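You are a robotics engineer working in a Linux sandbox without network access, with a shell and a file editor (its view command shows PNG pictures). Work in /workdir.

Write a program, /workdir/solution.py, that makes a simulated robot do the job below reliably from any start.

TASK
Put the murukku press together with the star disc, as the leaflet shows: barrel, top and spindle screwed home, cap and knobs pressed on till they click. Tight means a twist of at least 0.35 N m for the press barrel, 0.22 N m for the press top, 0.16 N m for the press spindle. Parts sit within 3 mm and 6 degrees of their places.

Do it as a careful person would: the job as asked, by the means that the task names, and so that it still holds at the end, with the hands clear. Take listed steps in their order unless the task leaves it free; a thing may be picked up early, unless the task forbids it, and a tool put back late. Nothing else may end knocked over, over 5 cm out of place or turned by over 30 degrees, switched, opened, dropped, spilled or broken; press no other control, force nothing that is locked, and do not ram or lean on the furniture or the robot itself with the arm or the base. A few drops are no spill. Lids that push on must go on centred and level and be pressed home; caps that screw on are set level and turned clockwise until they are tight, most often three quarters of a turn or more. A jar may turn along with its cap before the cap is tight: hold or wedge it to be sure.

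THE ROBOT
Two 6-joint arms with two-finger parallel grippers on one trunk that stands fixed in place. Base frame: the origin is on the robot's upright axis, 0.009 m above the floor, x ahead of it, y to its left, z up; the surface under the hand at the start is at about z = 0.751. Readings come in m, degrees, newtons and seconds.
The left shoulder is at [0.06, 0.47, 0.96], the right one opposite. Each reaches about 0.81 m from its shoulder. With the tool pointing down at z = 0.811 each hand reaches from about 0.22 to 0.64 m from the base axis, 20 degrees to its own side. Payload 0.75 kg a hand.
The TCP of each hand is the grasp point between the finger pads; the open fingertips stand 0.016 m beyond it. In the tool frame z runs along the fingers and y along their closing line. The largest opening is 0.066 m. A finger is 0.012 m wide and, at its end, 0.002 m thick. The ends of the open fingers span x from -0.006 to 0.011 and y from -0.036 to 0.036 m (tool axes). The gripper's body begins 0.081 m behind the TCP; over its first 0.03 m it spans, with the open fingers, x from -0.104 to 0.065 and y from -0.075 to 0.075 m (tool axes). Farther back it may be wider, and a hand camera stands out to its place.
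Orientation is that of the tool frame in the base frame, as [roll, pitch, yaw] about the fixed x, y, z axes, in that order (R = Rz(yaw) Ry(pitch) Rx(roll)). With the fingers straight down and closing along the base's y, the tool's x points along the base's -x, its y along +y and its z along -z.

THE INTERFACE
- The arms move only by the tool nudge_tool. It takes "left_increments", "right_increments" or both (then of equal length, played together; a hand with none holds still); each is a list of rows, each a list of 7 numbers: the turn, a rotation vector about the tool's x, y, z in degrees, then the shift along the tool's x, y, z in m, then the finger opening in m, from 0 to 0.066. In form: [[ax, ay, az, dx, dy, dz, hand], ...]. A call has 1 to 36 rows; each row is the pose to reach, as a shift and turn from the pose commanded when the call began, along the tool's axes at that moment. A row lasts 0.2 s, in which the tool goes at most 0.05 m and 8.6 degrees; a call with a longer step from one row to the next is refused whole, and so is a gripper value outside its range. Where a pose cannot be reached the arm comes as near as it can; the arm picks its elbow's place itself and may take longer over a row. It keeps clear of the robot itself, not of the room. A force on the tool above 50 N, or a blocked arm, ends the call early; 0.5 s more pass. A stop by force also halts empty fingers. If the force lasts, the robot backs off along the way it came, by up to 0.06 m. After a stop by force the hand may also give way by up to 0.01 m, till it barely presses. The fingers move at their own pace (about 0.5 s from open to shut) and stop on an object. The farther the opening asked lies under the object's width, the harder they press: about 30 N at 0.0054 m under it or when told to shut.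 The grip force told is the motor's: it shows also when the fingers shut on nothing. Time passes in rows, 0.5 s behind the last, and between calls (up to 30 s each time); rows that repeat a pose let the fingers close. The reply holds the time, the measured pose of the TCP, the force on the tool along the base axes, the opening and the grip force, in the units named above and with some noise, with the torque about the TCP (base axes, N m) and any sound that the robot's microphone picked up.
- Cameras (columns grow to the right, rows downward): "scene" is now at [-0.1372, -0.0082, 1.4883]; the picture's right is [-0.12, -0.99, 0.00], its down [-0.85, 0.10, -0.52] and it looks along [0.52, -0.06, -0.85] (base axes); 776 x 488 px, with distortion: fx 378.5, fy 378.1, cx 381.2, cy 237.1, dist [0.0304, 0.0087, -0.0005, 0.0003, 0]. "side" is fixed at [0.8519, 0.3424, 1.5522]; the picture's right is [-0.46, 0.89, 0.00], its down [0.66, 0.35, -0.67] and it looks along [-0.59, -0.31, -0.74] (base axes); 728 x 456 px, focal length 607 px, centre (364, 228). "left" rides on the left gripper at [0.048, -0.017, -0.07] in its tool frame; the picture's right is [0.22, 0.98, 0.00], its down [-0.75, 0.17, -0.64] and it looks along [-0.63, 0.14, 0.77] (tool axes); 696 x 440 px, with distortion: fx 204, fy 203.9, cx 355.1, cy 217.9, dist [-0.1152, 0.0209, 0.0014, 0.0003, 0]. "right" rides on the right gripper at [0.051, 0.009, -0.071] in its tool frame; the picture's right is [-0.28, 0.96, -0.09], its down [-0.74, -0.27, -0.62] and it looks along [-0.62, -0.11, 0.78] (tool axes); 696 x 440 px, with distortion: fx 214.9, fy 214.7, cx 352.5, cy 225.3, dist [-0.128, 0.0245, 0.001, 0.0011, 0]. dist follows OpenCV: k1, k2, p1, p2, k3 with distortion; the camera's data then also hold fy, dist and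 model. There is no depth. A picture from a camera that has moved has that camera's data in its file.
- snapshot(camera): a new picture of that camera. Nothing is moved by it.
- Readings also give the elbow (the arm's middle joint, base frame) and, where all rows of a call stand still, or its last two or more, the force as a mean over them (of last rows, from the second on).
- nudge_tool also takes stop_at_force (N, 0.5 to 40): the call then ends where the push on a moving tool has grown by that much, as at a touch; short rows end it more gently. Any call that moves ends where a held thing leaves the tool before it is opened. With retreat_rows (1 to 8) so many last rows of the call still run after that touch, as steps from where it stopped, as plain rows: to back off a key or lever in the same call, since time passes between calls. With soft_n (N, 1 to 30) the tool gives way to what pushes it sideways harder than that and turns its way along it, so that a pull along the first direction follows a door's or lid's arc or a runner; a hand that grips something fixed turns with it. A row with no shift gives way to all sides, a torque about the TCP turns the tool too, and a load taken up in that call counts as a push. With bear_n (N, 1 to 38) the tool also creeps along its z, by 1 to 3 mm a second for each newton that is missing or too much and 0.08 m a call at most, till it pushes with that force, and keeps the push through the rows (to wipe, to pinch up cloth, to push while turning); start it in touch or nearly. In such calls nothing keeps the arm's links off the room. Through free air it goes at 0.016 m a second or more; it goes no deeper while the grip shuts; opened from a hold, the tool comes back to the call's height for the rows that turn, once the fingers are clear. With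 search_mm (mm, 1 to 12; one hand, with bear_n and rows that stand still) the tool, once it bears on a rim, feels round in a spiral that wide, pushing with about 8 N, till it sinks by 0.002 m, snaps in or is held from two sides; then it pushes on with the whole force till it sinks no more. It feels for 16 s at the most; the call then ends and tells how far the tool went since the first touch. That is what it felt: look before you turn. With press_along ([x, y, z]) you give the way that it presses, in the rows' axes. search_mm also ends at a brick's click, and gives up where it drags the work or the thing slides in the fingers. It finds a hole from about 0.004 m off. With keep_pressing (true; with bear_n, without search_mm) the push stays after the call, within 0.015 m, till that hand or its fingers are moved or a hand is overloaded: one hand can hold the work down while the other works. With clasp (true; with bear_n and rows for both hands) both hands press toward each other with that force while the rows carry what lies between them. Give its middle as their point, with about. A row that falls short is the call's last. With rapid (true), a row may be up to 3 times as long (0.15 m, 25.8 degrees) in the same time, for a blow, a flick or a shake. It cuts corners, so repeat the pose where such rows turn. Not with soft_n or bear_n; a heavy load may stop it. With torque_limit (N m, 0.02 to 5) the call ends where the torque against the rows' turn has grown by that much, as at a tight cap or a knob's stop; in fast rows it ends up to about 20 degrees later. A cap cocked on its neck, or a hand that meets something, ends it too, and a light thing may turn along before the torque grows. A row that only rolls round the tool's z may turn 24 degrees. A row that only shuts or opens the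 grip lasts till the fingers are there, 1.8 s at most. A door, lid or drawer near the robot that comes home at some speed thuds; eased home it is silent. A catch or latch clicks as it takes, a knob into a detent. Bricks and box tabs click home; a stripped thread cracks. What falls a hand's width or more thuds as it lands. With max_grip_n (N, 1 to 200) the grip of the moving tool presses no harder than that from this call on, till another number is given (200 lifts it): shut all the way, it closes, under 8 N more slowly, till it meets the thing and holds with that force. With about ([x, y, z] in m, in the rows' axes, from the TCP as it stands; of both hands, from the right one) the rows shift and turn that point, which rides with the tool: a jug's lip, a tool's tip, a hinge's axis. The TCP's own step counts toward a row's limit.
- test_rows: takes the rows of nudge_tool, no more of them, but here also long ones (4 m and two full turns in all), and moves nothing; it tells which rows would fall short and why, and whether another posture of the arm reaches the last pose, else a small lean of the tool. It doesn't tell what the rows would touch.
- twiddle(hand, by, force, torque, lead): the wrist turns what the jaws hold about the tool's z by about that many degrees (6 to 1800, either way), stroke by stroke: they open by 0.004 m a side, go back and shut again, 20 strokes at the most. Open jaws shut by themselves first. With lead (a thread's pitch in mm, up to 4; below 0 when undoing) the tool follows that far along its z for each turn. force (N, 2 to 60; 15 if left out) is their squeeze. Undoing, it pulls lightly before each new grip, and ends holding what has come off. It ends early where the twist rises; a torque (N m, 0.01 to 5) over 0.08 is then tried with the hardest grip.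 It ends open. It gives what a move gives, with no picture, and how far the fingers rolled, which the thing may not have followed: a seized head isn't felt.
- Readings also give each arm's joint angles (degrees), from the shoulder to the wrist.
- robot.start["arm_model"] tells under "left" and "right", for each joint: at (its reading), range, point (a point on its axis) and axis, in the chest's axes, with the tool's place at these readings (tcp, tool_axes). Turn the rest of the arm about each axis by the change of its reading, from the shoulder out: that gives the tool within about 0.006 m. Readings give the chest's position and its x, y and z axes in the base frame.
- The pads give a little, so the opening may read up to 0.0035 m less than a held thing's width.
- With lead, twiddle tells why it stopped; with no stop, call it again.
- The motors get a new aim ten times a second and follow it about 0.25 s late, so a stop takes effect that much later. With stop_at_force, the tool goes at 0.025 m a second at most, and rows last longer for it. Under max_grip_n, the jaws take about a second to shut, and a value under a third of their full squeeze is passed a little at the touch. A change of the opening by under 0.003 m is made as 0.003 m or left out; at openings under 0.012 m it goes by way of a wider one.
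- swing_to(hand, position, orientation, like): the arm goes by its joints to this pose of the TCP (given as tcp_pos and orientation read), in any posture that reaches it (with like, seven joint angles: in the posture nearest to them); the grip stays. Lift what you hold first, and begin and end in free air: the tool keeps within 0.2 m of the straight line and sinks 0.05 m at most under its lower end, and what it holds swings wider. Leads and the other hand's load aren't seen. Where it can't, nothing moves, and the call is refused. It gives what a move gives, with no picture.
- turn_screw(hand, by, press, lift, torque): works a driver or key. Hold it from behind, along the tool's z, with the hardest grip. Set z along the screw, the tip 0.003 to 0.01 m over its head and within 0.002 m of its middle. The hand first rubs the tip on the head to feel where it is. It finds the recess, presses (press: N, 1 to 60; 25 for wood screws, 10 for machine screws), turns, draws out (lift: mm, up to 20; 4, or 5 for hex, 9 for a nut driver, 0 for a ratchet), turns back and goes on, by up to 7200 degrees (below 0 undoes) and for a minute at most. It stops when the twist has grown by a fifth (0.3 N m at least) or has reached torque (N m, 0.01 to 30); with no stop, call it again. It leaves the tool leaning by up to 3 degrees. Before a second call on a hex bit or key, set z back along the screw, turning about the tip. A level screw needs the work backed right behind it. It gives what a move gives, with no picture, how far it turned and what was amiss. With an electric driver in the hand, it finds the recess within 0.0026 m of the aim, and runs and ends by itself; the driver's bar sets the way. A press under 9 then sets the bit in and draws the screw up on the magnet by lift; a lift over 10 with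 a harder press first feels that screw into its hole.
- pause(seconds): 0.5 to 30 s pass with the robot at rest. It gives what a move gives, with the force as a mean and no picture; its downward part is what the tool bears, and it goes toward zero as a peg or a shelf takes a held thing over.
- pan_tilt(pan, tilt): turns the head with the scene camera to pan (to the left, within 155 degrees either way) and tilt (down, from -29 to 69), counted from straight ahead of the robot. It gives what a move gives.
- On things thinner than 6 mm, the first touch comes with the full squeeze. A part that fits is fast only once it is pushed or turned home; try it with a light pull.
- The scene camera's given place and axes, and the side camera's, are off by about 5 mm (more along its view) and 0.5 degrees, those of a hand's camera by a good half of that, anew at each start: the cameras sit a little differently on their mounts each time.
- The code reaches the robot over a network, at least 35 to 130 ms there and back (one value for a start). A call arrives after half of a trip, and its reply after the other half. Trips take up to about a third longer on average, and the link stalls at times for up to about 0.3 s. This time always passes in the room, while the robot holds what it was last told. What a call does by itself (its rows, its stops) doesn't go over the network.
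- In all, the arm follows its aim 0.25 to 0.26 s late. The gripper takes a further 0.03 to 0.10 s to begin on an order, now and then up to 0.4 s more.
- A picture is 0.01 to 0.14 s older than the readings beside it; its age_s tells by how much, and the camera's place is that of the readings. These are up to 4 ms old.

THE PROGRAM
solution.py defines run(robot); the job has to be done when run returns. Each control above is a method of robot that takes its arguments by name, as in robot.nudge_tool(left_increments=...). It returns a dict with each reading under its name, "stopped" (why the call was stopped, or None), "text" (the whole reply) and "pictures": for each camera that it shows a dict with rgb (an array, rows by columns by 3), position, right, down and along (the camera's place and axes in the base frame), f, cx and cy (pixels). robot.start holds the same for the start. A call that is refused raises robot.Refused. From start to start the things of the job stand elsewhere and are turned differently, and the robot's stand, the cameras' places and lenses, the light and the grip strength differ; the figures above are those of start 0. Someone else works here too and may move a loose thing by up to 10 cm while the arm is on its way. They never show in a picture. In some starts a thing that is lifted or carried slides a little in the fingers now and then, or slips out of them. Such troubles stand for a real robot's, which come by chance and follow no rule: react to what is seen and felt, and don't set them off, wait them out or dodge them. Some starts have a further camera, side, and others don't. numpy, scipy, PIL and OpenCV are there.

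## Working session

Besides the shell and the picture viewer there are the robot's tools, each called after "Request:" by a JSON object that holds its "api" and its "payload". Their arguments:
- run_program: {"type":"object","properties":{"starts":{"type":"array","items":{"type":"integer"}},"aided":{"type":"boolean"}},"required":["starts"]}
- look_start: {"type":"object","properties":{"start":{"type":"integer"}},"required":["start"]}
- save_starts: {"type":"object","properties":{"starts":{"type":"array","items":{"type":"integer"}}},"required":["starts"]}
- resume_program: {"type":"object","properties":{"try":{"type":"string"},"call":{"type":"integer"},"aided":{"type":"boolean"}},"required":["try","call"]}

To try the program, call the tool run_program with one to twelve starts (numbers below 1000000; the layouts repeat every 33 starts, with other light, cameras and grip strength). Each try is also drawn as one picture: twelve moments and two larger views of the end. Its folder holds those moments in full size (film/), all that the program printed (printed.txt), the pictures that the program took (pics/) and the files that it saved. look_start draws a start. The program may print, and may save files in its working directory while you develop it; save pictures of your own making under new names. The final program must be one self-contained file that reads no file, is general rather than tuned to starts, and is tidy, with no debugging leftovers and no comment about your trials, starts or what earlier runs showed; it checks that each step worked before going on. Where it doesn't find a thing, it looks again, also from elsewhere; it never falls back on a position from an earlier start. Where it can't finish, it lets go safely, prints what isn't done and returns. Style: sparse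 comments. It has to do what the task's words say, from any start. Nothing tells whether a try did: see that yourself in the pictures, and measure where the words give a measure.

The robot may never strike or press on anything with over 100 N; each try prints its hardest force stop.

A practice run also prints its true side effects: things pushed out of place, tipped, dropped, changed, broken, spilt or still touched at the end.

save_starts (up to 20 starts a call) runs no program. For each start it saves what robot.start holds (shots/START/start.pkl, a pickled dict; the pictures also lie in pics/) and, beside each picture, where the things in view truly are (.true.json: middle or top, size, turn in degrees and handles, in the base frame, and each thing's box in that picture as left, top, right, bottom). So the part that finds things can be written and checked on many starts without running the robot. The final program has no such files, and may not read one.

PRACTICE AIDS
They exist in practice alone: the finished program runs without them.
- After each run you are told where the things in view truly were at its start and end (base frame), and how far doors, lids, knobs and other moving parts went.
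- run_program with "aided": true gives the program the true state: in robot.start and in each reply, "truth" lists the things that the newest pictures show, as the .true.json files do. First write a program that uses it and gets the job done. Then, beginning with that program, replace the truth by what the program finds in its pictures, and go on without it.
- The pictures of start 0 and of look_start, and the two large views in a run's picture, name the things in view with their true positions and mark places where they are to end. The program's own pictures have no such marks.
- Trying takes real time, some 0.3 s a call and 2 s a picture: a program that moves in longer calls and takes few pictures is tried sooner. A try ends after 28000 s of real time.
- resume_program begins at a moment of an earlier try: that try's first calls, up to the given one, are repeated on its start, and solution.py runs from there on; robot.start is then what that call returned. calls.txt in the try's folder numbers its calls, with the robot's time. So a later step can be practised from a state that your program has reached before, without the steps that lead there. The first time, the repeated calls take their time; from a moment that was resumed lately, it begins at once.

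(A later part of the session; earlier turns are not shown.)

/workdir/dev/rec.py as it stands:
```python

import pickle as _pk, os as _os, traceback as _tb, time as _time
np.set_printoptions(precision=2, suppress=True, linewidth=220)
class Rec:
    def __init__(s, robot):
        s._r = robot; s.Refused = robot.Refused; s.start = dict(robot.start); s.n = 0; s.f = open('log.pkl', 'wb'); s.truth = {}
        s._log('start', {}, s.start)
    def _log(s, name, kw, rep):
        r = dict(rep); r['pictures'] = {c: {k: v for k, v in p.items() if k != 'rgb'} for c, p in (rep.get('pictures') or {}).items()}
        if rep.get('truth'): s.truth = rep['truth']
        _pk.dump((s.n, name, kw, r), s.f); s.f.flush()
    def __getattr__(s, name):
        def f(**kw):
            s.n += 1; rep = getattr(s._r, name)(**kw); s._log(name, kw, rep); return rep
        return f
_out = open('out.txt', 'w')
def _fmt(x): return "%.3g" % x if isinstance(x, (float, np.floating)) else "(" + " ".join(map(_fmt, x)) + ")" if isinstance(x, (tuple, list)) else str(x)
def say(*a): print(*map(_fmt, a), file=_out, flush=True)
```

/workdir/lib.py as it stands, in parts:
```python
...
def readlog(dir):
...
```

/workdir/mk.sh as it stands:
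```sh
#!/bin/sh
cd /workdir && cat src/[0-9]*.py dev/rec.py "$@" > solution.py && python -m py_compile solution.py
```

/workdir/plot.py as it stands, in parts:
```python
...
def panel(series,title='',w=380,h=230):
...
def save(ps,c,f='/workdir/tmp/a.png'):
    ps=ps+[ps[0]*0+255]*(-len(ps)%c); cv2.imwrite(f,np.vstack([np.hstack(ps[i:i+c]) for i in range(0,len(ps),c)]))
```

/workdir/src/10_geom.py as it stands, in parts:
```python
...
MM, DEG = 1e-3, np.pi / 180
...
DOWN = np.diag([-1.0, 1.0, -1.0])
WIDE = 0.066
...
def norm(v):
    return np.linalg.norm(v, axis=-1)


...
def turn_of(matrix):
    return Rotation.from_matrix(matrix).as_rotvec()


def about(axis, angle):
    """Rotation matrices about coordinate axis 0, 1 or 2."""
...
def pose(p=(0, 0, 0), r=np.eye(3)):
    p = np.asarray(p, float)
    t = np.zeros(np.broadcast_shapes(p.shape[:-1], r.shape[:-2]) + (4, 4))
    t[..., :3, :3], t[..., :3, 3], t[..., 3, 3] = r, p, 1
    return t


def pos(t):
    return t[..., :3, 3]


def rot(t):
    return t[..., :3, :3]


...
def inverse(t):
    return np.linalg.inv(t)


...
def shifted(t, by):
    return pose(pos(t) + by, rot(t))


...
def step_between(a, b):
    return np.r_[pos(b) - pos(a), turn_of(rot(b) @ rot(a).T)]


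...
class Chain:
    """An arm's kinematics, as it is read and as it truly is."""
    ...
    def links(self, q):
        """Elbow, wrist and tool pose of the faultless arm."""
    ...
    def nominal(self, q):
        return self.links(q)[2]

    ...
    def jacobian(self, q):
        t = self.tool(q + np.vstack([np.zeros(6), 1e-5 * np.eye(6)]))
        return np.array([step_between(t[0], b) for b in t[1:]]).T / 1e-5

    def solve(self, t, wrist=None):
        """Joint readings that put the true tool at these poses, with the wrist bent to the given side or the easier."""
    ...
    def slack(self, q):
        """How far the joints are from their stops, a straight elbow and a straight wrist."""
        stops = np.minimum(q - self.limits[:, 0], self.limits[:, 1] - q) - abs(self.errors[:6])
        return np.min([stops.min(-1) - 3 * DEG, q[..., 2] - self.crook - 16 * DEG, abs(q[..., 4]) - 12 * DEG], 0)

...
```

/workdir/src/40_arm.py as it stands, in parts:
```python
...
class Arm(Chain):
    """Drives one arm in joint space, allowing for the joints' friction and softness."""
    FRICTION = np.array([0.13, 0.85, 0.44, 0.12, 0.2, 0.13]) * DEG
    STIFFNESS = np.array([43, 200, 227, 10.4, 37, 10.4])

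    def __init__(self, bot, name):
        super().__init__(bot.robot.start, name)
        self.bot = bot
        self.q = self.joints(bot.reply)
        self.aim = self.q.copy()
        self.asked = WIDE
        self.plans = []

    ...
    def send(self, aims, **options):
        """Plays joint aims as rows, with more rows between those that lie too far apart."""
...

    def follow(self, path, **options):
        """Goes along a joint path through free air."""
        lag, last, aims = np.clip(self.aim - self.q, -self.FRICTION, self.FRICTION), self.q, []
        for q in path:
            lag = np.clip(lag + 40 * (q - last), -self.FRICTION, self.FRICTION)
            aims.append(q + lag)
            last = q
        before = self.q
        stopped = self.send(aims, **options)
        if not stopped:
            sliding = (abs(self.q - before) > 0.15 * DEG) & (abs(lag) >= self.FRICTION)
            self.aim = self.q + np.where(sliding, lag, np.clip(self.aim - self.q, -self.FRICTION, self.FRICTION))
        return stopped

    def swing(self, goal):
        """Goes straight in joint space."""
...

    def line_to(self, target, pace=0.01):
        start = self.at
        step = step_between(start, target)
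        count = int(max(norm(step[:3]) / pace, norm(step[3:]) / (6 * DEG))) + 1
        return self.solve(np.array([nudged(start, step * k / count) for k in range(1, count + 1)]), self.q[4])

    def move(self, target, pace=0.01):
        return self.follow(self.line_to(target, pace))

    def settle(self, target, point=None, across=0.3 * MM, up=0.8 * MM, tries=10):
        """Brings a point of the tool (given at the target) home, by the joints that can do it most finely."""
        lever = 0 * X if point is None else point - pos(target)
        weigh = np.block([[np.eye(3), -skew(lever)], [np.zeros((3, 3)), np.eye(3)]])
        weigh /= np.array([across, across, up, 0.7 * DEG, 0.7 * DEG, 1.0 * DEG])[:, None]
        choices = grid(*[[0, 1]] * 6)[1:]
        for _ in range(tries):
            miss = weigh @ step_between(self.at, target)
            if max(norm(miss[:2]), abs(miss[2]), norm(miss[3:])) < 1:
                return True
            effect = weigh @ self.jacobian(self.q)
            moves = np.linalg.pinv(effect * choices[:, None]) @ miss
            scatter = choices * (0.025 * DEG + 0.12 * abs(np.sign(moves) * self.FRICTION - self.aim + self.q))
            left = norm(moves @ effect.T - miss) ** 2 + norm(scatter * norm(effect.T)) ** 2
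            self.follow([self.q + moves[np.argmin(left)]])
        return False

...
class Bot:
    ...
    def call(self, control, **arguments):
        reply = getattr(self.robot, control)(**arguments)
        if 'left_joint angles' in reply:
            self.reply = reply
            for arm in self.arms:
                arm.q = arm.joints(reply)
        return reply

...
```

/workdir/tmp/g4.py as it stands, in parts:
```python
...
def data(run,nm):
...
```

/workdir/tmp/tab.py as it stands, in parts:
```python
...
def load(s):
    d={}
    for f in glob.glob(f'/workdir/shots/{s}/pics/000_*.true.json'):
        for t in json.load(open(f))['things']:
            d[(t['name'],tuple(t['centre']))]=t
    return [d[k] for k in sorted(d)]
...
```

```bash
cd /workdir && cat > dev/e8.py <<'E'
def run(robot):
    robot = Rec(robot); bot = Bot(robot); rng = np.random.default_rng(int(abs(robot.start['left_tcp_pos'][0]) * 1e4))
    def both(paths):
        kw = {}
        for a, p in zip(bot.arms, paths):
            s = inverse(a.nominal(a.aim)) @ a.nominal(np.array(p)); a.aim = p[-1]
            kw[a.name + '_increments'] = np.c_[turn_of(rot(s)) / DEG, pos(s), np.full(len(p), WIDE)].tolist()
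        if bot.call('nudge_tool', **kw)['stopped']: say('stop', robot.n, bot.reply['stopped'])
    for a in bot.arms: a.swing(a.solve(pose([.3, .5 * a.side, 1.08], DOWN))); a.swing(np.r_[95 * a.side * DEG, a.q[1:]])
    for k in range(13):
        for a in bot.arms:
            while True:
                q = np.r_[95 * a.side, rng.uniform([-5, 34, -70, -50, -100], [62, 115, 70, 110, 100])] * DEG; p = pos(a.nominal(q))
                if .78 < p[2] < 1.08 and abs(p[1]) > .85 and abs(q[4]) > .4 and p[0] < .15: break
            a.swing(q); a.home = q
        S = [rng.choice([-1, 1], 6) for a in bot.arms]
        for i in range(4):
            S = [s * (-1 if i % 2 else rng.choice([-1, 1], 6)) for s in S]
            both([list(np.linspace(a.aim, a.aim + s * np.array([2, 4, 3.5, 2, 2, 2]) * DEG, 4)[[1, 2, 3, 3, 3]]) for a, s in zip(bot.arms, S)])
        bot.call('pause', seconds=.8)
        for i in range(3): both([[a.aim + s * .2 * DEG] * 3 for a, s in zip(bot.arms, S)])
E
./mk.sh dev/e8.py
```

```text
(no output)
```

Request:
{"api": "run_program", "payload": {"starts": [0,1,2,3], "aided": true}}

```text
start 0: the program ran to its end; ended at 212 s after 134 calls; force stops 0; side effects: none; picture: runs/019_start0/film.png
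truly, at the start (base frame, m): press stand middle [0.413, -0.03, 0.79], turned -84.0 degrees; star disc middle [0.329, 0.19, 0.77], turned -84.0 degrees; press piston middle [0.388, 0.383, 0.788], turned 20.0 degrees; cross handle middle [0.467, -0.204, 0.772], turned 30.0 degrees; press barrel middle [0.428, 0.273, 0.797], turned -17.0 degrees; press top middle [0.448, 0.1, 0.776], turned -23.0 degrees; press spindle middle [0.308, -0.074, 0.761], turned 145.0 degrees; spindle cap middle [0.331, -0.365, 0.757], turned 45.0 degrees; wooden knob middle [0.489, -0.323, 0.771], turned -129.0 degrees; wooden knob middle [0.428, -0.299, 0.771], turned 114.0 degrees; spindle board middle [0.417, -0.233, 0.77], turned -94.0 degrees; ribbon disc middle [0.332, 0.107, 0.77], turned -92.0 degrees; disc board middle [0.387, 0.187, 0.76], turned -92.0 degrees; pinhole disc middle [0.336, 0.27, 0.77], turned -92.0 degrees; murukku leaflet middle [0.6, 0.104, 0.884], turned -90.0 degrees
truly, at the end (base frame, m): press stand middle [0.413, -0.03, 0.79], turned -84.0 degrees; star disc middle [0.329, 0.19, 0.77], turned -84.0 degrees; press piston middle [0.388, 0.383, 0.788], turned 20.0 degrees; cross handle middle [0.467, -0.204, 0.772], turned 30.0 degrees; press barrel middle [0.428, 0.273, 0.797], turned -17.0 degrees; press top middle [0.448, 0.1, 0.776], turned -23.0 degrees; press spindle middle [0.308, -0.074, 0.761], turned 145.0 degrees; spindle cap middle [0.331, -0.365, 0.757], turned 45.0 degrees; wooden knob middle [0.489, -0.323, 0.771], turned -129.0 degrees; wooden knob middle [0.428, -0.299, 0.771], turned 114.0 degrees
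truly, parts that move: press lever turns from 0 (shut) to 140 (open) degrees: -0 at the start, -0 to -0 on the way, -0 at the end; press plate turns from 0 (shut) to 112 (open) degrees: -0 at the start, -0 to -0 on the way, -0 at the end

start 1: the program ran to its end; ended at 223 s after 134 calls; force stops 0; side effects: none; picture: runs/019_start1/film.png
truly, at the start (base frame, m): press stand middle [0.407, 0.057, 0.798], turned -95.0 degrees; star disc middle [0.377, 0.277, 0.775], turned 88.0 degrees; press piston middle [0.467, 0.285, 0.803], turned -93.0 degrees; cross handle middle [0.42, -0.091, 0.779], turned 39.0 degrees; press barrel middle [0.47, 0.382, 0.789], turned -16.0 degrees; press top middle [0.471, 0.199, 0.782], turned 104.0 degrees; press spindle middle [0.377, -0.28, 0.774], turned -163.0 degrees; spindle cap middle [0.461, -0.318, 0.764], turned 63.0 degrees; wooden knob middle [0.474, -0.25, 0.778], turned 82.0 degrees; wooden knob middle [0.347, -0.046, 0.778], turned 152.0 degrees; ribbon disc middle [0.368, 0.203, 0.774], turned -95.0 degrees; disc board middle [0.423, 0.273, 0.765], turned -95.0 degrees; pinhole disc middle [0.382, 0.351, 0.775], turned -95.0 degrees; spindle board middle [0.415, -0.163, 0.777], turned -99.0 degrees; murukku leaflet middle [0.624, 0.166, 0.89], turned -92.0 degrees
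truly, at the end (base frame, m): press stand middle [0.407, 0.057, 0.798], turned -95.0 degrees; star disc middle [0.377, 0.277, 0.775], turned 88.0 degrees; press piston middle [0.467, 0.285, 0.803], turned -93.0 degrees; cross handle middle [0.42, -0.091, 0.779], turned 39.0 degrees; press barrel middle [0.47, 0.382, 0.789], turned -16.0 degrees; press top middle [0.471, 0.199, 0.782], turned 104.0 degrees; press spindle middle [0.377, -0.28, 0.774], turned -163.0 degrees; spindle cap middle [0.461, -0.318, 0.764], turned 63.0 degrees; wooden knob middle [0.474, -0.25, 0.778], turned 82.0 degrees; wooden knob middle [0.347, -0.046, 0.778], turned 152.0 degrees
truly, parts that move: press lever turns from 0 (shut) to 140 (open) degrees: -0 at the start, -0 to -0 on the way, -0 at the end; press plate turns from 0 (shut) to 112 (open) degrees: -0 at the start, -0 to -0 on the way, -0 at the end

start 2: the program ran to its end; ended at 214 s after 135 calls; force stops 0; side effects: none; picture: runs/019_start2/film.png
truly, at the start (base frame, m): press stand middle [0.43, 0.033, 0.804], turned -79.0 degrees; star disc middle [0.346, 0.22, 0.786], turned -72.0 degrees; press piston middle [0.436, 0.278, 0.811], turned 55.0 degrees; cross handle middle [0.559, -0.28, 0.786], turned -8.0 degrees; press barrel middle [0.373, 0.413, 0.793], turned 32.0 degrees; press top middle [0.445, 0.168, 0.791], turned -19.0 degrees; press spindle middle [0.437, -0.359, 0.776], turned 157.0 degrees; spindle cap middle [0.344, -0.042, 0.772], turned 151.0 degrees; wooden knob middle [0.33, 0.07, 0.778], turned 172.0 degrees; wooden knob middle [0.561, -0.172, 0.786], turned -122.0 degrees; pinhole disc middle [0.334, 0.288, 0.786], turned -80.0 degrees; disc board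 middle [0.393, 0.225, 0.776], turned -80.0 degrees; ribbon disc middle [0.359, 0.145, 0.786], turned -80.0 degrees; murukku leaflet middle [0.607, 0.163, 0.899], turned -81.0 degrees; spindle board middle [0.483, -0.198, 0.785], turned -92.0 degrees
truly, at the end (base frame, m): press stand middle [0.43, 0.033, 0.804], turned -79.0 degrees; star disc middle [0.346, 0.22, 0.786], turned -72.0 degrees; press piston middle [0.436, 0.278, 0.811], turned 55.0 degrees; cross handle middle [0.559, -0.28, 0.786], turned -8.0 degrees; press barrel middle [0.373, 0.413, 0.793], turned 32.0 degrees; press top middle [0.445, 0.168, 0.791], turned -19.0 degrees; press spindle middle [0.437, -0.359, 0.776], turned 157.0 degrees; spindle cap middle [0.344, -0.042, 0.772], turned 151.0 degrees; wooden knob middle [0.33, 0.07, 0.778], turned 172.0 degrees; wooden knob middle [0.561, -0.172, 0.786], turned -122.0 degrees
truly, parts that move: press lever turns from 0 (shut) to 140 (open) degrees: -0 at the start, -0 to -0 on the way, -0 at the end; press plate turns from 0 (shut) to 112 (open) degrees: -0 at the start, -0 to -0 on the way, -0 at the end

start 3: the program ran to its end; ended at 214 s after 135 calls; force stops 0; side effects: none; picture: runs/019_start3/film.png
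truly, at the start (base frame, m): press stand middle [0.42, -0.052, 0.804], turned -89.0 degrees; star disc middle [0.381, 0.158, 0.783], turned 91.0 degrees; press piston middle [0.448, 0.165, 0.81], turned 83.0 degrees; cross handle middle [0.465, -0.248, 0.786], turned -30.0 degrees; press barrel middle [0.476, 0.314, 0.793], turned 139.0 degrees; press top middle [0.461, 0.077, 0.79], turned -162.0 degrees; press spindle middle [0.48, -0.204, 0.784], turned -59.0 degrees; spindle cap middle [0.308, 0.021, 0.772], turned 123.0 degrees; wooden knob middle [0.271, -0.349, 0.782], turned 179.0 degrees; wooden knob middle [0.317, -0.414, 0.777], turned -68.0 degrees; ribbon disc middle [0.377, 0.091, 0.783], turned -95.0 degrees; spindle board middle [0.401, -0.283, 0.785], turned -100.0 degrees; disc board middle [0.43, 0.16, 0.774], turned -95.0 degrees; pinhole disc middle [0.389, 0.236, 0.783], turned -95.0 degrees; murukku leaflet middle [0.618, 0.046, 0.899], turned -95.0 degrees
truly, at the end (base frame, m): press stand middle [0.42, -0.052, 0.804], turned -89.0 degrees; star disc middle [0.381, 0.158, 0.783], turned 91.0 degrees; press piston middle [0.448, 0.165, 0.81], turned 83.0 degrees; cross handle middle [0.465, -0.248, 0.786], turned -30.0 degrees; press barrel middle [0.476, 0.314, 0.793], turned 139.0 degrees; press top middle [0.461, 0.077, 0.79], turned -162.0 degrees; press spindle middle [0.48, -0.204, 0.784], turned -59.0 degrees; spindle cap middle [0.308, 0.021, 0.772], turned 123.0 degrees; wooden knob middle [0.271, -0.349, 0.782], turned 179.0 degrees; wooden knob middle [0.317, -0.414, 0.777], turned -68.0 degrees
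truly, parts that move: press lever turns from 0 (shut) to 140 (open) degrees: -0 at the start, -0 to -0 on the way, -0 at the end; press plate turns from 0 (shut) to 112 (open) degrees: -0 at the start, -0 to -0 on the way, -0 at the end
```

```bash
cd /workdir; cat runs/019*/out.txt; cat > tmp/g5.py <<'E'
from tmp.g4 import *
ps=[]; S=[[[] for j in range(6)] for s in range(2)]; ALL=[]
for st in range(4):
  for nm in('left','right'):
    ch,D=data(f'runs/019_start{st}',nm)
    hold=np.array([(d['q']-d['q0'])/DEG for d in D if d['name']=='pause']); sm=np.array([((d['q']-d['q0'])-(d['A'][-1]-d['A'][0]))/DEG for d in D if len(d['A'])==4])
    smx=np.array([step_between(ch.nominal(d['q0']+d['A'][-1]-d['A'][0]),ch.nominal(d['q']))/np.r_[[MM]*3,[DEG]*3] for d in D if len(d['A'])==4])
    print(st,nm,len(D),'hold',hold.std(0),'small',sm.std(0),smx.std(0))
    for d in D:
        if len(d['A'])==6: ALL.append((st*2+(nm=='right'),d['q'],d['A'][-1]-d['q'],np.sign(d['A'][-1]-d['A'][0]),ch))
pickle.dump([(a,b,c,d) for a,b,c,d,e in ALL],open('tmp/lag.pkl','wb'))
I=np.array([a[0] for a in ALL]);Q,Lg,Sg=(np.array([a[k] for a in ALL]) for k in(1,2,3))
def height(q): e,w,t=ch.links(q); return .9*e[...,2]+.9*w[...,2]+.45*pos(t)[...,2]
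G=np.array([(height(Q+1e-5*np.eye(6)[j])-height(Q))/1e-5*9.8 for j in range(6)]).T
for j in range(6):
    x=G[:,j] if j in(1,2,3,4) else Q[:,j]/DEG
    ps.append(panel([(x[Sg[:,j]==s],Lg[Sg[:,j]==s,j]/DEG) for s in(1,-1)],f'q{j+1}',480,330))
save(ps,3)
E
python -m tmp.g5
```

```text
swing refused [ 94.55   8.82  97.38 -17.89  49.58  -4.02] [ 95.    56.96  58.12  34.68 -45.29 -33.76]
swing refused [95.32 23.32 60.7  -0.31 81.87 38.64] [ 95.    61.47  56.8  -18.76 -45.21  35.14]
0 left 134 hold [0.   0.01 0.   0.02 0.   0.  ] small [0.12 0.18 0.19 0.38 0.22 0.3 ] [0.76 0.55 1.15 0.17 0.22 0.16]
0 right 134 hold [0.01 0.   0.02 0.01 0.02 0.  ] small [0.1  0.13 0.24 0.26 0.21 0.22] [0.57 0.63 1.27 0.2  0.17 0.13]
1 left 134 hold [0.   0.01 0.01 0.   0.01 0.  ] small [0.09 0.16 0.22 0.26 0.25 0.25] [0.61 0.7  0.95 0.23 0.18 0.16]
1 right 134 hold [0.   0.01 0.02 0.02 0.02 0.  ] small [0.09 0.13 0.21 0.27 0.23 0.28] [0.6  0.68 0.93 0.2  0.17 0.15]
2 left 134 hold [0.   0.02 0.03 0.03 0.01 0.02] small [0.08 0.11 0.15 0.3  0.17 0.27] [0.6  0.41 0.79 0.17 0.18 0.13]
2 right 134 hold [0.01 0.01 0.01 0.05 0.01 0.04] small [0.1  0.1  0.19 0.36 0.2  0.35] [0.52 0.45 0.68 0.16 0.16 0.15]
3 left 134 hold [0.01 0.01 0.02 0.01 0.04 0.01] small [0.08 0.15 0.2  0.24 0.24 0.22] [0.51 0.63 1.19 0.24 0.14 0.13]
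3 right 134 hold [0.02 0.01 0.02 0.01 0.01 0.02] small [0.06 0.14 0.23 0.33 0.18 0.29] [0.43 0.59 1.24 0.22 0.18 0.14]
```

View /workdir/tmp/a.png

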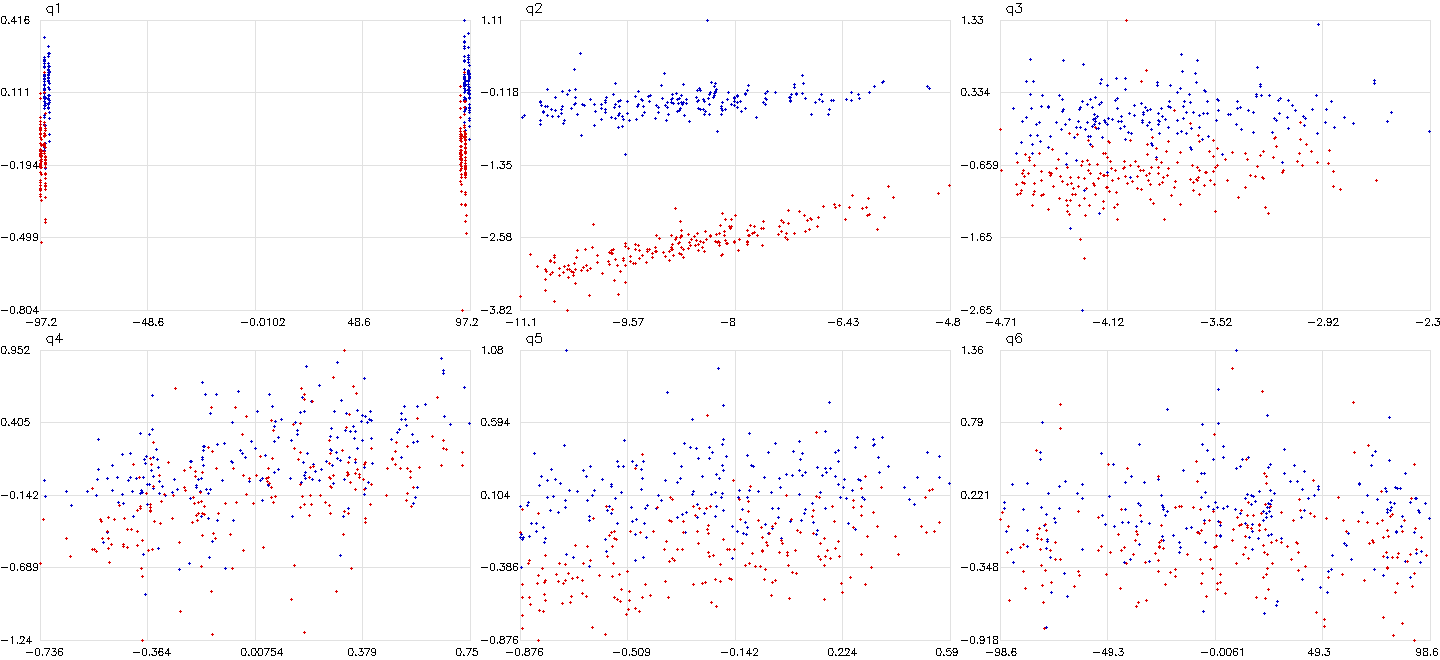

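```bash
cd /workdir && cat > tmp/g6.py <<'E'
from tmp.g4 import *
from scipy.optimize import least_squares
ALL=pickle.load(open('tmp/lag.pkl','rb')); ch=Chain(readlog('runs/019_start0')[0][3],'left')
I,Q,Lg,Sg=(np.array([a[k] for a in ALL]) for k in range(4))
W=1/np.r_[[MM]*3,[.3*DEG]*3]; J=np.array([ch.jacobian(q) for q in Q])*W[:,None]
def parts(q): e,w,t=ch.links(q); return np.stack([e[...,2],(w-e)[...,2],(pos(t)-w)[...,2],t[...,2,0]*.2],-1)
G=np.stack([(parts(Q+1e-5*np.eye(6)[j])-parts(Q))/1e-5 for j in range(6)],1)
def model(x):
    g=G@np.r_[1,x[:3]]; a,c,d=x[3:].reshape(3,6); return (a*g+Sg*(c+d*abs(g)))*DEG
f=lambda x: np.r_[np.einsum('nij,nj->ni',J,Lg-model(x)).ravel(),1e-2*x]
r=least_squares(f,np.r_[.6,.2,0,[1]*6,[.1]*6,[1]*6],loss='soft_l1'); x=r.x; np.set_printoptions(precision=3); print(x[:3]); print(x[3:].reshape(3,6))
R=f(x)[:-len(x)].reshape(-1,6); print(R.std(0),np.percentile(abs(R),[50,90,99],axis=0))
g=G@np.r_[1,x[:3]]
for i in range(8):
    m=I==i; A=np.concatenate([J[m][:,:,1:3]*g[m][:,None,1:3],(J[m]*Sg[m][:,None])[:,:,:5]],2).reshape(-1,7)*DEG; s=np.linalg.lstsq(A,R[m].ravel(),rcond=None)[0]; print(i,s,(R[m].ravel()-A@s).reshape(-1,6).std(0))
T=rot(ch.nominal(Q)); Rt=np.einsum('nji,nj->ni',T,R[:,:3]); Rr=np.einsum('nji,nj->ni',T,R[:,3:])
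R=np.clip(R,-2.5,2.5);Rt=np.clip(Rt,-2.5,2.5);Rr=np.clip(Rr,-2.5,2.5)
save([panel([(R[:,0],R[:,1])],'xy',330,330),panel([(R[:,1],R[:,2])],'yz',330,330),panel([(R[:,3]*.3,R[:,4]*.3)],'rxy',330,330),panel([(Rr[:,0]*.3,Rr[:,2]*.3)],'tool rxz',330,330)],4)
print('corr next',[round(np.corrcoef(R[0::2,k],R[1::2,k])[0,1],2) for k in range(6)])
E
python -m tmp.g6
```

```text
[ 0.71   0.243 -0.031]
[[ 0.     3.467  1.784  9.376  5.008  8.98 ]
 [ 0.145  0.415  0.414  0.049  0.157  0.146]
 [ 0.     1.812 -0.079  3.313  2.038 -4.471]]
[0.877 1.12  1.609 0.82  0.445 0.429] [[0.469 0.477 0.654 0.388 0.271 0.292]
 [1.373 1.395 1.746 0.827 0.716 0.701]
 [2.717 3.398 3.721 2.103 1.05  1.023]]
0 [-0.04  -0.105 -0.029 -0.104  0.045 -0.017  0.017] [1.025 0.884 0.892 0.513 0.41  0.371]
1 [ 0.052  0.255 -0.03   0.023  0.014  0.004 -0.05 ] [0.903 1.342 1.257 0.614 0.435 0.471]
2 [-0.059  0.075  0.001  0.018 -0.037  0.002 -0.054] [1.    1.071 1.201 0.529 0.421 0.389]
3 [ 0.035 -0.338  0.016 -0.011 -0.022  0.015 -0.025] [0.857 1.024 1.101 0.499 0.335 0.428]
4 [-0.101  0.     0.009  0.063  0.204 -0.046  0.102] [0.956 1.736 3.123 1.591 0.624 0.442]
5 [-0.036  0.048 -0.024  0.034 -0.041  0.041 -0.012] [0.353 0.51  0.512 0.394 0.424 0.423]
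6 [ 0.019  0.108  0.022  0.018 -0.003 -0.033 -0.024] [0.648 0.682 0.754 0.507 0.352 0.473]
7 [ 0.066 -0.117  0.016  0.015 -0.071  0.023  0.022] [0.67  0.656 0.87  0.55  0.448 0.385]
corr next [np.float64(0.22), np.float64(0.14), np.float64(-0.12), np.float64(0.0), np.float64(0.06), np.float64(0.04)]
```

View /workdir/tmp/a.png

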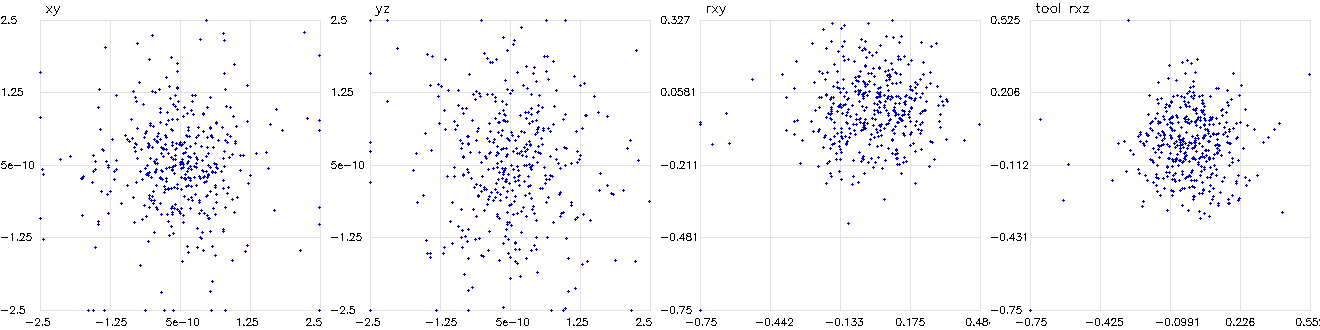

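```bash
cd /workdir && cat > tmp/g7.py <<'E'
from tmp.g4 import *
x=np.r_[.71,.243,-.031, 0,3.467,1.784,9.376,5.008,8.98, .145,.415,.39,.049,.157,.13, 0,1.812,0,3.3,2.04,0]
for st in range(4):
  RR=[];TT=[]
  for nm in('left','right'):
    ch,D=data(f'runs/019_start{st}',nm); D=[d for d in D if len(d['A']) in(4,6)]
    Q=np.array([d['q'] for d in D]); A=np.array([d['A'][-1] for d in D]); Sg=np.sign([d['A'][-1]-d['A'][0] for d in D])
    def parts(q): e,w,t=ch.links(q); return np.stack([e[...,2],(w-e)[...,2],(pos(t)-w)[...,2],t[...,2,0]*.2],-1)
    g=np.stack([(parts(Q+1e-5*np.eye(6)[j])-parts(Q))/1e-5 for j in range(6)],1)@np.r_[1,x[:3]]; a,c,d=x[3:].reshape(3,6)
    E=ch.nominal(Q+(a*g+Sg*(c+d*abs(g)))*DEG); T=ch.nominal(A); R=np.array([step_between(u,v) for u,v in zip(T,E)])/np.r_[[MM]*3,[DEG]*3]
    print(st,nm,1.48*np.median(abs(R-np.median(R,0)),0)); RR.append(R-np.median(R,0)); TT.append(T)
    if st==0 and nm=='right': print(R[:14])
  R=np.vstack(RR);T=np.vstack(TT); R=np.clip(R/(1.48*np.median(abs(R),0)),-2,2)
  f=np.arange(.1,2.2,.0002); s=abs(np.exp(2j*np.pi*np.outer(f,pos(T)[:,2]/MM))@R[:,2])/len(R); print(' z',1/f[s.argmax()],s.max())
  e=Rotation.from_matrix(rot(T)).as_euler('xyz'); py=(R[:,3:]*about(2,e[:,2])[:,:,1]).sum(1)
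  f=np.arange(.5,6,.0005); s=abs(np.exp(2j*np.pi*np.outer(f,e[:,1]/DEG))@py)/len(R); print(' pitch',1/f[s.argmax()],s.max())
E
python -m tmp.g7
```

```text
0 left [0.89 0.67 1.45 0.17 0.16 0.12]
0 right [0.91 0.78 1.04 0.15 0.13 0.12]
[[-0.37 -2.24  2.81 -0.09 -0.06 -0.03]
 [-0.53  0.13  0.36  0.16  0.1   0.13]
 [-1.19 -1.44  1.73 -0.21 -0.1   0.17]
 [-0.39  1.27 -1.34  0.11 -0.05 -0.09]
 [ 0.53  1.82 -1.5   0.45  0.02 -0.14]
 [ 1.24  1.01 -1.29  0.26  0.21 -0.05]
 [ 0.51  0.78 -0.9   0.12  0.26  0.19]
 [ 0.03  0.33 -1.92  0.07 -0.12 -0.04]
 [ 1.3  -2.09  0.5   0.02  0.24 -0.05]
 [-0.5   0.25  0.86 -0.11  0.18 -0.16]
 [ 0.57  0.05 -1.06 -0.04 -0.06  0.01]
 [ 0.99  0.1  -1.09  0.04  0.03 -0.03]
 [ 0.7   0.2  -1.59  0.08 -0.08 -0.02]
 [ 0.82  0.36 -1.55  0.13 -0.04 -0.01]]
 z 0.6027727546714726 0.2003122899657356
 pitch 0.19788265558525758 0.2624377619008372
1 left [0.92 0.84 1.03 0.15 0.14 0.14]
1 right [0.69 0.89 1.06 0.17 0.1  0.15]
 z 5.500550055005429 0.24007695877638893
 pitch 0.19169941531680237 0.18650754489227192
2 left [0.4  0.47 1.13 0.19 0.17 0.11]
2 right [0.45 0.42 0.83 0.16 0.1  0.15]
 z 0.7330303474563652 0.24600486747261244
 pitch 0.5998800239952472 0.1915847599149684
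3 left [0.62 0.56 0.8  0.15 0.12 0.14]
3 right [0.51 0.52 0.95 0.17 0.16 0.12]
 z 0.8130081300812794 0.22894748240768895
 pitch 0.21696680407899724 0.21174711136364585
```

```bash
cd /workdir && python - <<'E'
s=open('src/40_arm.py').read()
s=s.replace("""    FRICTION = np.array([0.13, 0.85, 0.44, 0.12, 0.2, 0.13]) * DEG
""","""    SAG = np.array([0, 3.47, 1.78, 9.4, 5.0, 0]) * DEG
    FRICTION = np.array([[0.145, 0.415, 0.39, 0.06, 0.157, 0.13], [0, 1.81, 0, 3.3, 2.0, 0]]) * DEG
""")
s=s.replace("""        self.aim = self.q.copy()
        self.asked = WIDE
""","""        self.aim, self.bias, self.going = self.q.copy(), np.zeros(6), np.zeros(6)
        self.asked = WIDE
""")
a=s.index("    def follow("); b=s.index("    def line_to(")
s=s[:a]+'''    def aims_for(self, path):
        """The aims lead the joints by the sag under the arm's weight and by the friction."""
        elbow, wrist, tool = self.links(path[:, None] + np.vstack([np.zeros(6), 1e-5 * np.eye(6)]))
        height = (0.29 * elbow + 0.467 * wrist + 0.243 * pos(tool))[..., 2]
        aims = []
        for q, last, load in zip(path, [self.q, *path], (height[:, 1:] - height[:, :1]) / 1e-5):
            self.going = np.clip(self.going + (q - last) / (0.02 * DEG), -1, 1)
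            aims.append(q + self.bias + self.SAG * load + self.going * (self.FRICTION[0] + self.FRICTION[1] * abs(load)))
        return aims

    def follow(self, path, rest=2, **options):
        aims = self.aims_for(np.array(path))
        return self.send(aims + rest * aims[-1:], **options)

    def swing(self, goal):
        """Goes straight in joint space."""
        self.bias = np.zeros(6)
        aim = self.aims_for(goal[None])[0]
        t = self.nominal(aim)
        try:
            reply = self.bot.call('swing_to', hand=self.name, position=pos(t).tolist(),
                                  orientation=Rotation.from_matrix(rot(t)).as_euler('xyz', degrees=True).tolist(),
                                  like=np.insert(aim * self.signs / DEG, 2, 0).tolist())
        except self.bot.robot.Refused:
            return self.follow(np.linspace(self.q, goal, int(abs(goal - self.q).max() / (4 * DEG)) + 2)[1:])
        self.aim = self.q.copy() if reply['stopped'] else aim
        return reply['stopped']

'''+s[b:]
s=s.replace("""            scatter = choices * (0.025 * DEG + 0.12 * abs(np.sign(moves) * self.FRICTION - self.aim + self.q))""","""            scatter = choices * (0.025 * DEG + 0.1 * abs(np.sign(moves) - self.going) * self.FRICTION[0])""")
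s=s.replace("""            self.follow([self.q + moves[np.argmin(left)]])
""","""            goal = self.q + moves[np.argmin(left)]
            self.follow([goal], 1)
            self.bias += 0.3 * (goal - self.q)
""")
open('src/40_arm.py','w').write(s)
E
cat > dev/e9.py <<'E'
U = np.r_[[MM] * 3, [DEG] * 3]
def run(robot):
    robot = Rec(robot); bot = Bot(robot); rng = np.random.default_rng(int(abs(robot.start['left_tcp_pos'][0]) * 1e4)); R = {}
    for a in bot.arms: a.park = a.solve(pose([.3, .5 * a.side, 1.08], DOWN)); a.swing(a.park)
    def rec(k, t): R.setdefault(k, []).append(step_between(t, a.at) / U)
    for a in bot.arms:
        a.swing(np.r_[95 * a.side * DEG, a.q[1:]]); H = about(2, 95 * a.side * DEG)
        for k in range(4):
            while True:
                t = pose(a.shoulder * [1, 1, 0] + H @ [rng.uniform(.48, .62), 0, rng.uniform(.9, 1.)], H @ about(2, rng.uniform(-25, 25) * DEG) @ about(1, -rng.uniform(15, 60) * DEG) @ DOWN)
                if a.slack(a.solve(t)) > .08: break
            a.swing(a.solve(shifted(t, .03 * Z))); a.move(t); rec('first', t); a.bias += .6 * (a.solve(t, a.q[4]) - a.q)
            for i in range(4): a.settle(t, across=.05 * MM, up=.15 * MM, tries=1); rec('settle%d' % i, t)
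            b = a.at; t2 = shifted(t, -.003 * Z); a.follow(a.line_to(t2, MM)); rec('down', t2)
            a.bias *= 0
            for i in range(5):
                a.follow(a.solve(np.array([shifted(t, H @ [0, y * MM, z * MM]) for y, z in ((2, 6), (2, 6), (1, 3), (0, 1), (0, 0))]), a.q[4]), 1); rec('appr%d' % i, t)
                if i < 3: a.bias += (a.solve(t, a.q[4]) - a.q) / (i + 1.4)
            a.follow(a.solve(np.array([shifted(t, -z * MM * Z) for z in (1, 2, 3)]), a.q[4]), 1); rec('down2', t2)
            if k % 2:
                s = a.follow(a.line_to(shifted(t, -.03 * Z), MM), stop_at_force=.5); a.bias *= 0; say(s); a.move(shifted(t, .02 * Z)); a.move(t); rec('afterstop', t)
        p = a.shoulder * [1, 1, 0] + H @ [.57, 0, .93]; sp = lambda s: pose(p, H @ about(2, s * DEG) @ about(1, -22 * DEG) @ DOWN)
        a.swing(a.solve(sp(np.array(70.))))
        for s0, s1 in ((70, 21), (21, -21), (-21, -70), (-70, 70), (70, -70)):
            T = sp(np.linspace(s0, s1, abs(s1 - s0) // 7 + 1)[1:]); c = bot.reply['clock']; a.follow(a.solve(T)); rec('stroke', T[-1]); say(s0, s1, R['stroke'][-1], bot.reply['clock'] - c)
        a.swing(a.park)
    _pk.dump(R, open('R.pkl', 'wb'))
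E
./mk.sh dev/e9.py
```

```text
(no output)
```

Request:
{"api": "run_program", "payload": {"starts": [0,1,3], "aided": true}}

```text
start 0: the program ran to its end; ended at 220 s after 134 calls; force stops 0; side effects: none; picture: runs/020_start0/film.png
truly, at the start (base frame, m): press stand middle [0.413, -0.03, 0.79], turned -84.0 degrees; star disc middle [0.329, 0.19, 0.77], turned -84.0 degrees; press piston middle [0.388, 0.383, 0.788], turned 20.0 degrees; cross handle middle [0.467, -0.204, 0.772], turned 30.0 degrees; press barrel middle [0.428, 0.273, 0.797], turned -17.0 degrees; press top middle [0.448, 0.1, 0.776], turned -23.0 degrees; press spindle middle [0.308, -0.074, 0.761], turned 145.0 degrees; spindle cap middle [0.331, -0.365, 0.757], turned 45.0 degrees; wooden knob middle [0.489, -0.323, 0.771], turned -129.0 degrees; wooden knob middle [0.428, -0.299, 0.771], turned 114.0 degrees; spindle board middle [0.417, -0.233, 0.77], turned -94.0 degrees; ribbon disc middle [0.332, 0.107, 0.77], turned -92.0 degrees; disc board middle [0.387, 0.187, 0.76], turned -92.0 degrees; pinhole disc middle [0.336, 0.27, 0.77], turned -92.0 degrees; murukku leaflet middle [0.6, 0.104, 0.884], turned -90.0 degrees
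truly, at the end (base frame, m): press stand middle [0.413, -0.03, 0.79], turned -84.0 degrees; star disc middle [0.329, 0.19, 0.77], turned -84.0 degrees; press piston middle [0.388, 0.383, 0.788], turned 20.0 degrees; cross handle middle [0.467, -0.204, 0.772], turned 30.0 degrees; press barrel middle [0.428, 0.273, 0.797], turned -17.0 degrees; press top middle [0.448, 0.1, 0.776], turned -23.0 degrees; press spindle middle [0.308, -0.074, 0.761], turned 145.0 degrees; spindle cap middle [0.331, -0.365, 0.757], turned 45.0 degrees; wooden knob middle [0.489, -0.323, 0.771], turned -129.0 degrees; wooden knob middle [0.428, -0.299, 0.771], turned 114.0 degrees; press lever middle [0.455, 0.697, 0.819], turned to -0.0 degrees (shut 0.0, open 140.0); press plate middle [0.429, 0.674, 0.785], turned to -0.0 degrees (shut 0.0, open 112.0); puri press middle [0.427, 0.674, 0.785], turned -51.0 degrees; pinhole disc middle [0.336, 0.27, 0.77], turned -92.0 degrees; bottle cap middle [0.564, -0.515, 0.769], turned -14.0 degrees; spindle board middle [0.417, -0.233, 0.77], turned -94.0 degrees
truly, parts that move: press lever turns from 0 (shut) to 140 (open) degrees: -0 at the start, -0 to -0 on the way, -0 at the end; press plate turns from 0 (shut) to 112 (open) degrees: -0 at the start, -0 to -0 on the way, -0 at the end

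start 1: the program ran to its end; ended at 229 s after 134 calls; force stops 0; side effects: none; picture: runs/020_start1/film.png
truly, at the start (base frame, m): press stand middle [0.407, 0.057, 0.798], turned -95.0 degrees; star disc middle [0.377, 0.277, 0.775], turned 88.0 degrees; press piston middle [0.467, 0.285, 0.803], turned -93.0 degrees; cross handle middle [0.42, -0.091, 0.779], turned 39.0 degrees; press barrel middle [0.47, 0.382, 0.789], turned -16.0 degrees; press top middle [0.471, 0.199, 0.782], turned 104.0 degrees; press spindle middle [0.377, -0.28, 0.774], turned -163.0 degrees; spindle cap middle [0.461, -0.318, 0.764], turned 63.0 degrees; wooden knob middle [0.474, -0.25, 0.778], turned 82.0 degrees; wooden knob middle [0.347, -0.046, 0.778], turned 152.0 degrees; ribbon disc middle [0.368, 0.203, 0.774], turned -95.0 degrees; disc board middle [0.423, 0.273, 0.765], turned -95.0 degrees; pinhole disc middle [0.382, 0.351, 0.775], turned -95.0 degrees; spindle board middle [0.415, -0.163, 0.777], turned -99.0 degrees; murukku leaflet middle [0.624, 0.166, 0.89], turned -92.0 degrees
truly, at the end (base frame, m): press stand middle [0.407, 0.057, 0.798], turned -95.0 degrees; star disc middle [0.377, 0.277, 0.775], turned 88.0 degrees; press piston middle [0.467, 0.285, 0.803], turned -93.0 degrees; cross handle middle [0.42, -0.091, 0.779], turned 39.0 degrees; press barrel middle [0.47, 0.382, 0.789], turned -16.0 degrees; press top middle [0.471, 0.199, 0.782], turned 104.0 degrees; press spindle middle [0.377, -0.28, 0.774], turned -163.0 degrees; spindle cap middle [0.461, -0.318, 0.764], turned 63.0 degrees; wooden knob middle [0.474, -0.25, 0.778], turned 82.0 degrees; wooden knob middle [0.347, -0.046, 0.778], turned 152.0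 degrees; pinhole disc middle [0.382, 0.351, 0.775], turned -95.0 degrees; press lever middle [0.496, 0.713, 0.825], turned to -0.0 degrees (shut 0.0, open 140.0); bottle cap middle [0.562, -0.451, 0.776], turned -56.0 degrees; disc board middle [0.423, 0.273, 0.765], turned -95.0 degrees; press plate middle [0.473, 0.739, 0.791], turned to -0.0 degrees (shut 0.0, open 112.0); puri press middle [0.473, 0.74, 0.791], turned -140.0 degrees
truly, parts that move: press lever turns from 0 (shut) to 140 (open) degrees: -0 at the start, -0 to -0 on the way, -0 at the end; press plate turns from 0 (shut) to 112 (open) degrees: -0 at the start, -0 to -0 on the way, -0 at the end

start 3: the program ran to its end; ended at 226 s after 134 calls; force stops 0; side effects: none; picture: runs/020_start3/film.png
truly, at the start (base frame, m): press stand middle [0.42, -0.052, 0.804], turned -89.0 degrees; star disc middle [0.381, 0.158, 0.783], turned 91.0 degrees; press piston middle [0.448, 0.165, 0.81], turned 83.0 degrees; cross handle middle [0.465, -0.248, 0.786], turned -30.0 degrees; press barrel middle [0.476, 0.314, 0.793], turned 139.0 degrees; press top middle [0.461, 0.077, 0.79], turned -162.0 degrees; press spindle middle [0.48, -0.204, 0.784], turned -59.0 degrees; spindle cap middle [0.308, 0.021, 0.772], turned 123.0 degrees; wooden knob middle [0.271, -0.349, 0.782], turned 179.0 degrees; wooden knob middle [0.317, -0.414, 0.777], turned -68.0 degrees; ribbon disc middle [0.377, 0.091, 0.783], turned -95.0 degrees; spindle board middle [0.401, -0.283, 0.785], turned -100.0 degrees; disc board middle [0.43, 0.16, 0.774], turned -95.0 degrees; pinhole disc middle [0.389, 0.236, 0.783], turned -95.0 degrees; murukku leaflet middle [0.618, 0.046, 0.899],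 turned -95.0 degrees
truly, at the end (base frame, m): press stand middle [0.42, -0.052, 0.804], turned -89.0 degrees; star disc middle [0.381, 0.158, 0.783], turned 91.0 degrees; press piston middle [0.448, 0.165, 0.81], turned 83.0 degrees; cross handle middle [0.465, -0.248, 0.786], turned -30.0 degrees; press barrel middle [0.476, 0.314, 0.793], turned 139.0 degrees; press top middle [0.461, 0.077, 0.79], turned -162.0 degrees; press spindle middle [0.48, -0.204, 0.784], turned -59.0 degrees; spindle cap middle [0.308, 0.021, 0.772], turned 123.0 degrees; wooden knob middle [0.271, -0.349, 0.782], turned 179.0 degrees; wooden knob middle [0.317, -0.414, 0.777], turned -68.0 degrees; press lever middle [0.539, 0.612, 0.833], turned to -0.0 degrees (shut 0.0, open 140.0); press plate middle [0.505, 0.62, 0.799], turned to -0.0 degrees (shut 0.0, open 112.0); bottle cap middle [0.515, -0.559, 0.784], turned 13.0 degrees; puri press middle [0.505, 0.622, 0.8], turned -107.0 degrees; spindle board middle [0.401, -0.283, 0.785], turned -100.0 degrees; pinhole disc middle [0.389, 0.236, 0.783], turned -95.0 degrees
truly, parts that move: press lever turns from 0 (shut) to 140 (open) degrees: -0 at the start, -0 to -0 on the way, -0 at the end; press plate turns from 0 (shut) to 112 (open) degrees: -0 at the start, -0 to -0 on the way, -0 at the end
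```

```bash
cd /workdir; cat runs/020_start0/out.txt; cat > tmp/g8.py <<'E'
from lib import *
import glob
Rs=[pickle.load(open(f,'rb')) for f in glob.glob(f'runs/{sys.argv[1]}*/R.pkl')]
for k in Rs[0]:
    e=np.vstack([R[k] for R in Rs]); print(k,'mean',e.mean(0)[:3],'rms',np.sqrt((e**2).mean(0)),'lat',np.percentile(norm(e[:,:2]),[25,50,90,100]))
E
python -m tmp.g8 020
```

```text
stopped in row 3 (left hand): the force on the tool changed by as much as was asked; the commanded pose now lies on the row's line, as far along as the tool got
stopped in row 2 (left hand): the force on the tool changed by as much as was asked; the commanded pose now lies on the row's line, as far along as the tool got
70 21 [-0.03  0.08  2.31  0.12  0.05 -0.07] 2.3
21 -21 [ 0.47 -0.43 -1.2  -0.18  0.14  0.1 ] 2.2
-21 -70 [-0.02 -0.95 -0.9  -0.3  -0.14  0.33] 2.3
-70 70 [-0.12  0.25 -1.3  -0.07  0.12 -0.15] 4.9
70 -70 [-0.92 -0.26 -0.7  -0.14  0.15  0.18] 5
stopped in row 6 (right hand): the force on the tool changed by as much as was asked; the commanded pose now lies on the row's line, as far along as the tool got
stopped in row 3 (right hand): the force on the tool changed by as much as was asked; the commanded pose now lies on the row's line, as far along as the tool got
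70 21 [ 0.67  0.91 -1.01 -0.22  0.16  0.12] 2.4
21 -21 [ 0.37 -0.06  0.   -0.09 -0.21  0.34] 2.1
-21 -70 [ 0.68  0.02 -0.5  -0.04  0.15  0.2 ] 2.4
-70 70 [-0.02  1.12  0.6  -0.2  -0.07 -0.05] 4.9
70 -70 [ 0.87 -0.62  0.1   0.01  0.14  0.02] 5
first mean [-0.08  0.04  0.28] rms [0.77 0.75 0.77 0.14 0.16 0.14] lat [0.47 0.85 1.79 2.01]
settle0 mean [ 0.07 -0.18 -1.4 ] rms [0.5  0.77 1.8  0.43 0.21 0.24] lat [0.36 0.7  1.15 2.46]
settle1 mean [-0.02  0.15 -1.12] rms [0.57 0.48 1.73 0.56 0.88 0.8 ] lat [0.38 0.56 1.2  1.39]
settle2 mean [-0.14 -0.05 -0.96] rms [0.73 0.62 1.5  0.94 1.16 1.19] lat [0.52 0.68 1.24 2.57]
settle3 mean [-0.    0.07 -0.52] rms [0.48 0.54 1.18 1.04 1.45 1.57] lat [0.42 0.57 1.07 1.53]
down mean [ 0.05 -0.07  0.52] rms [1.   1.1  1.85 0.33 0.15 0.2 ] lat [0.97 1.22 2.25 2.64]
appr0 mean [ 0.32 -0.19 -0.46] rms [0.94 0.7  1.37 0.14 0.13 0.14] lat [0.33 0.83 1.57 3.53]
appr1 mean [0.03 0.11 0.32] rms [0.92 0.85 1.25 0.22 0.14 0.16] lat [0.66 0.9  2.12 2.75]
appr2 mean [ 0.05  0.2  -0.26] rms [0.96 0.96 1.83 0.21 0.13 0.15] lat [0.65 0.97 2.27 2.9 ]
appr3 mean [ 0.01  0.35 -0.19] rms [0.81 0.73 1.19 0.16 0.12 0.1 ] lat [0.57 0.79 1.74 2.46]
appr4 mean [-0.55  0.29 -0.35] rms [1.   1.04 2.08 0.17 0.12 0.13] lat [0.68 1.03 1.93 3.36]
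down2 mean [-0.11 -0.02 -0.68] rms [0.67 0.9  1.7  0.17 0.1  0.14] lat [0.57 0.86 1.7  2.64]
afterstop mean [ 0.08  0.14 14.96] rms [ 0.75  2.01 15.18  1.47  0.25  0.25] lat [1.17 1.64 2.84 4.2 ]
stroke mean [-0.1  -0.    0.02] rms [0.66 0.49 0.78 0.18 0.13 0.14] lat [0.35 0.61 1.14 2.09]
```

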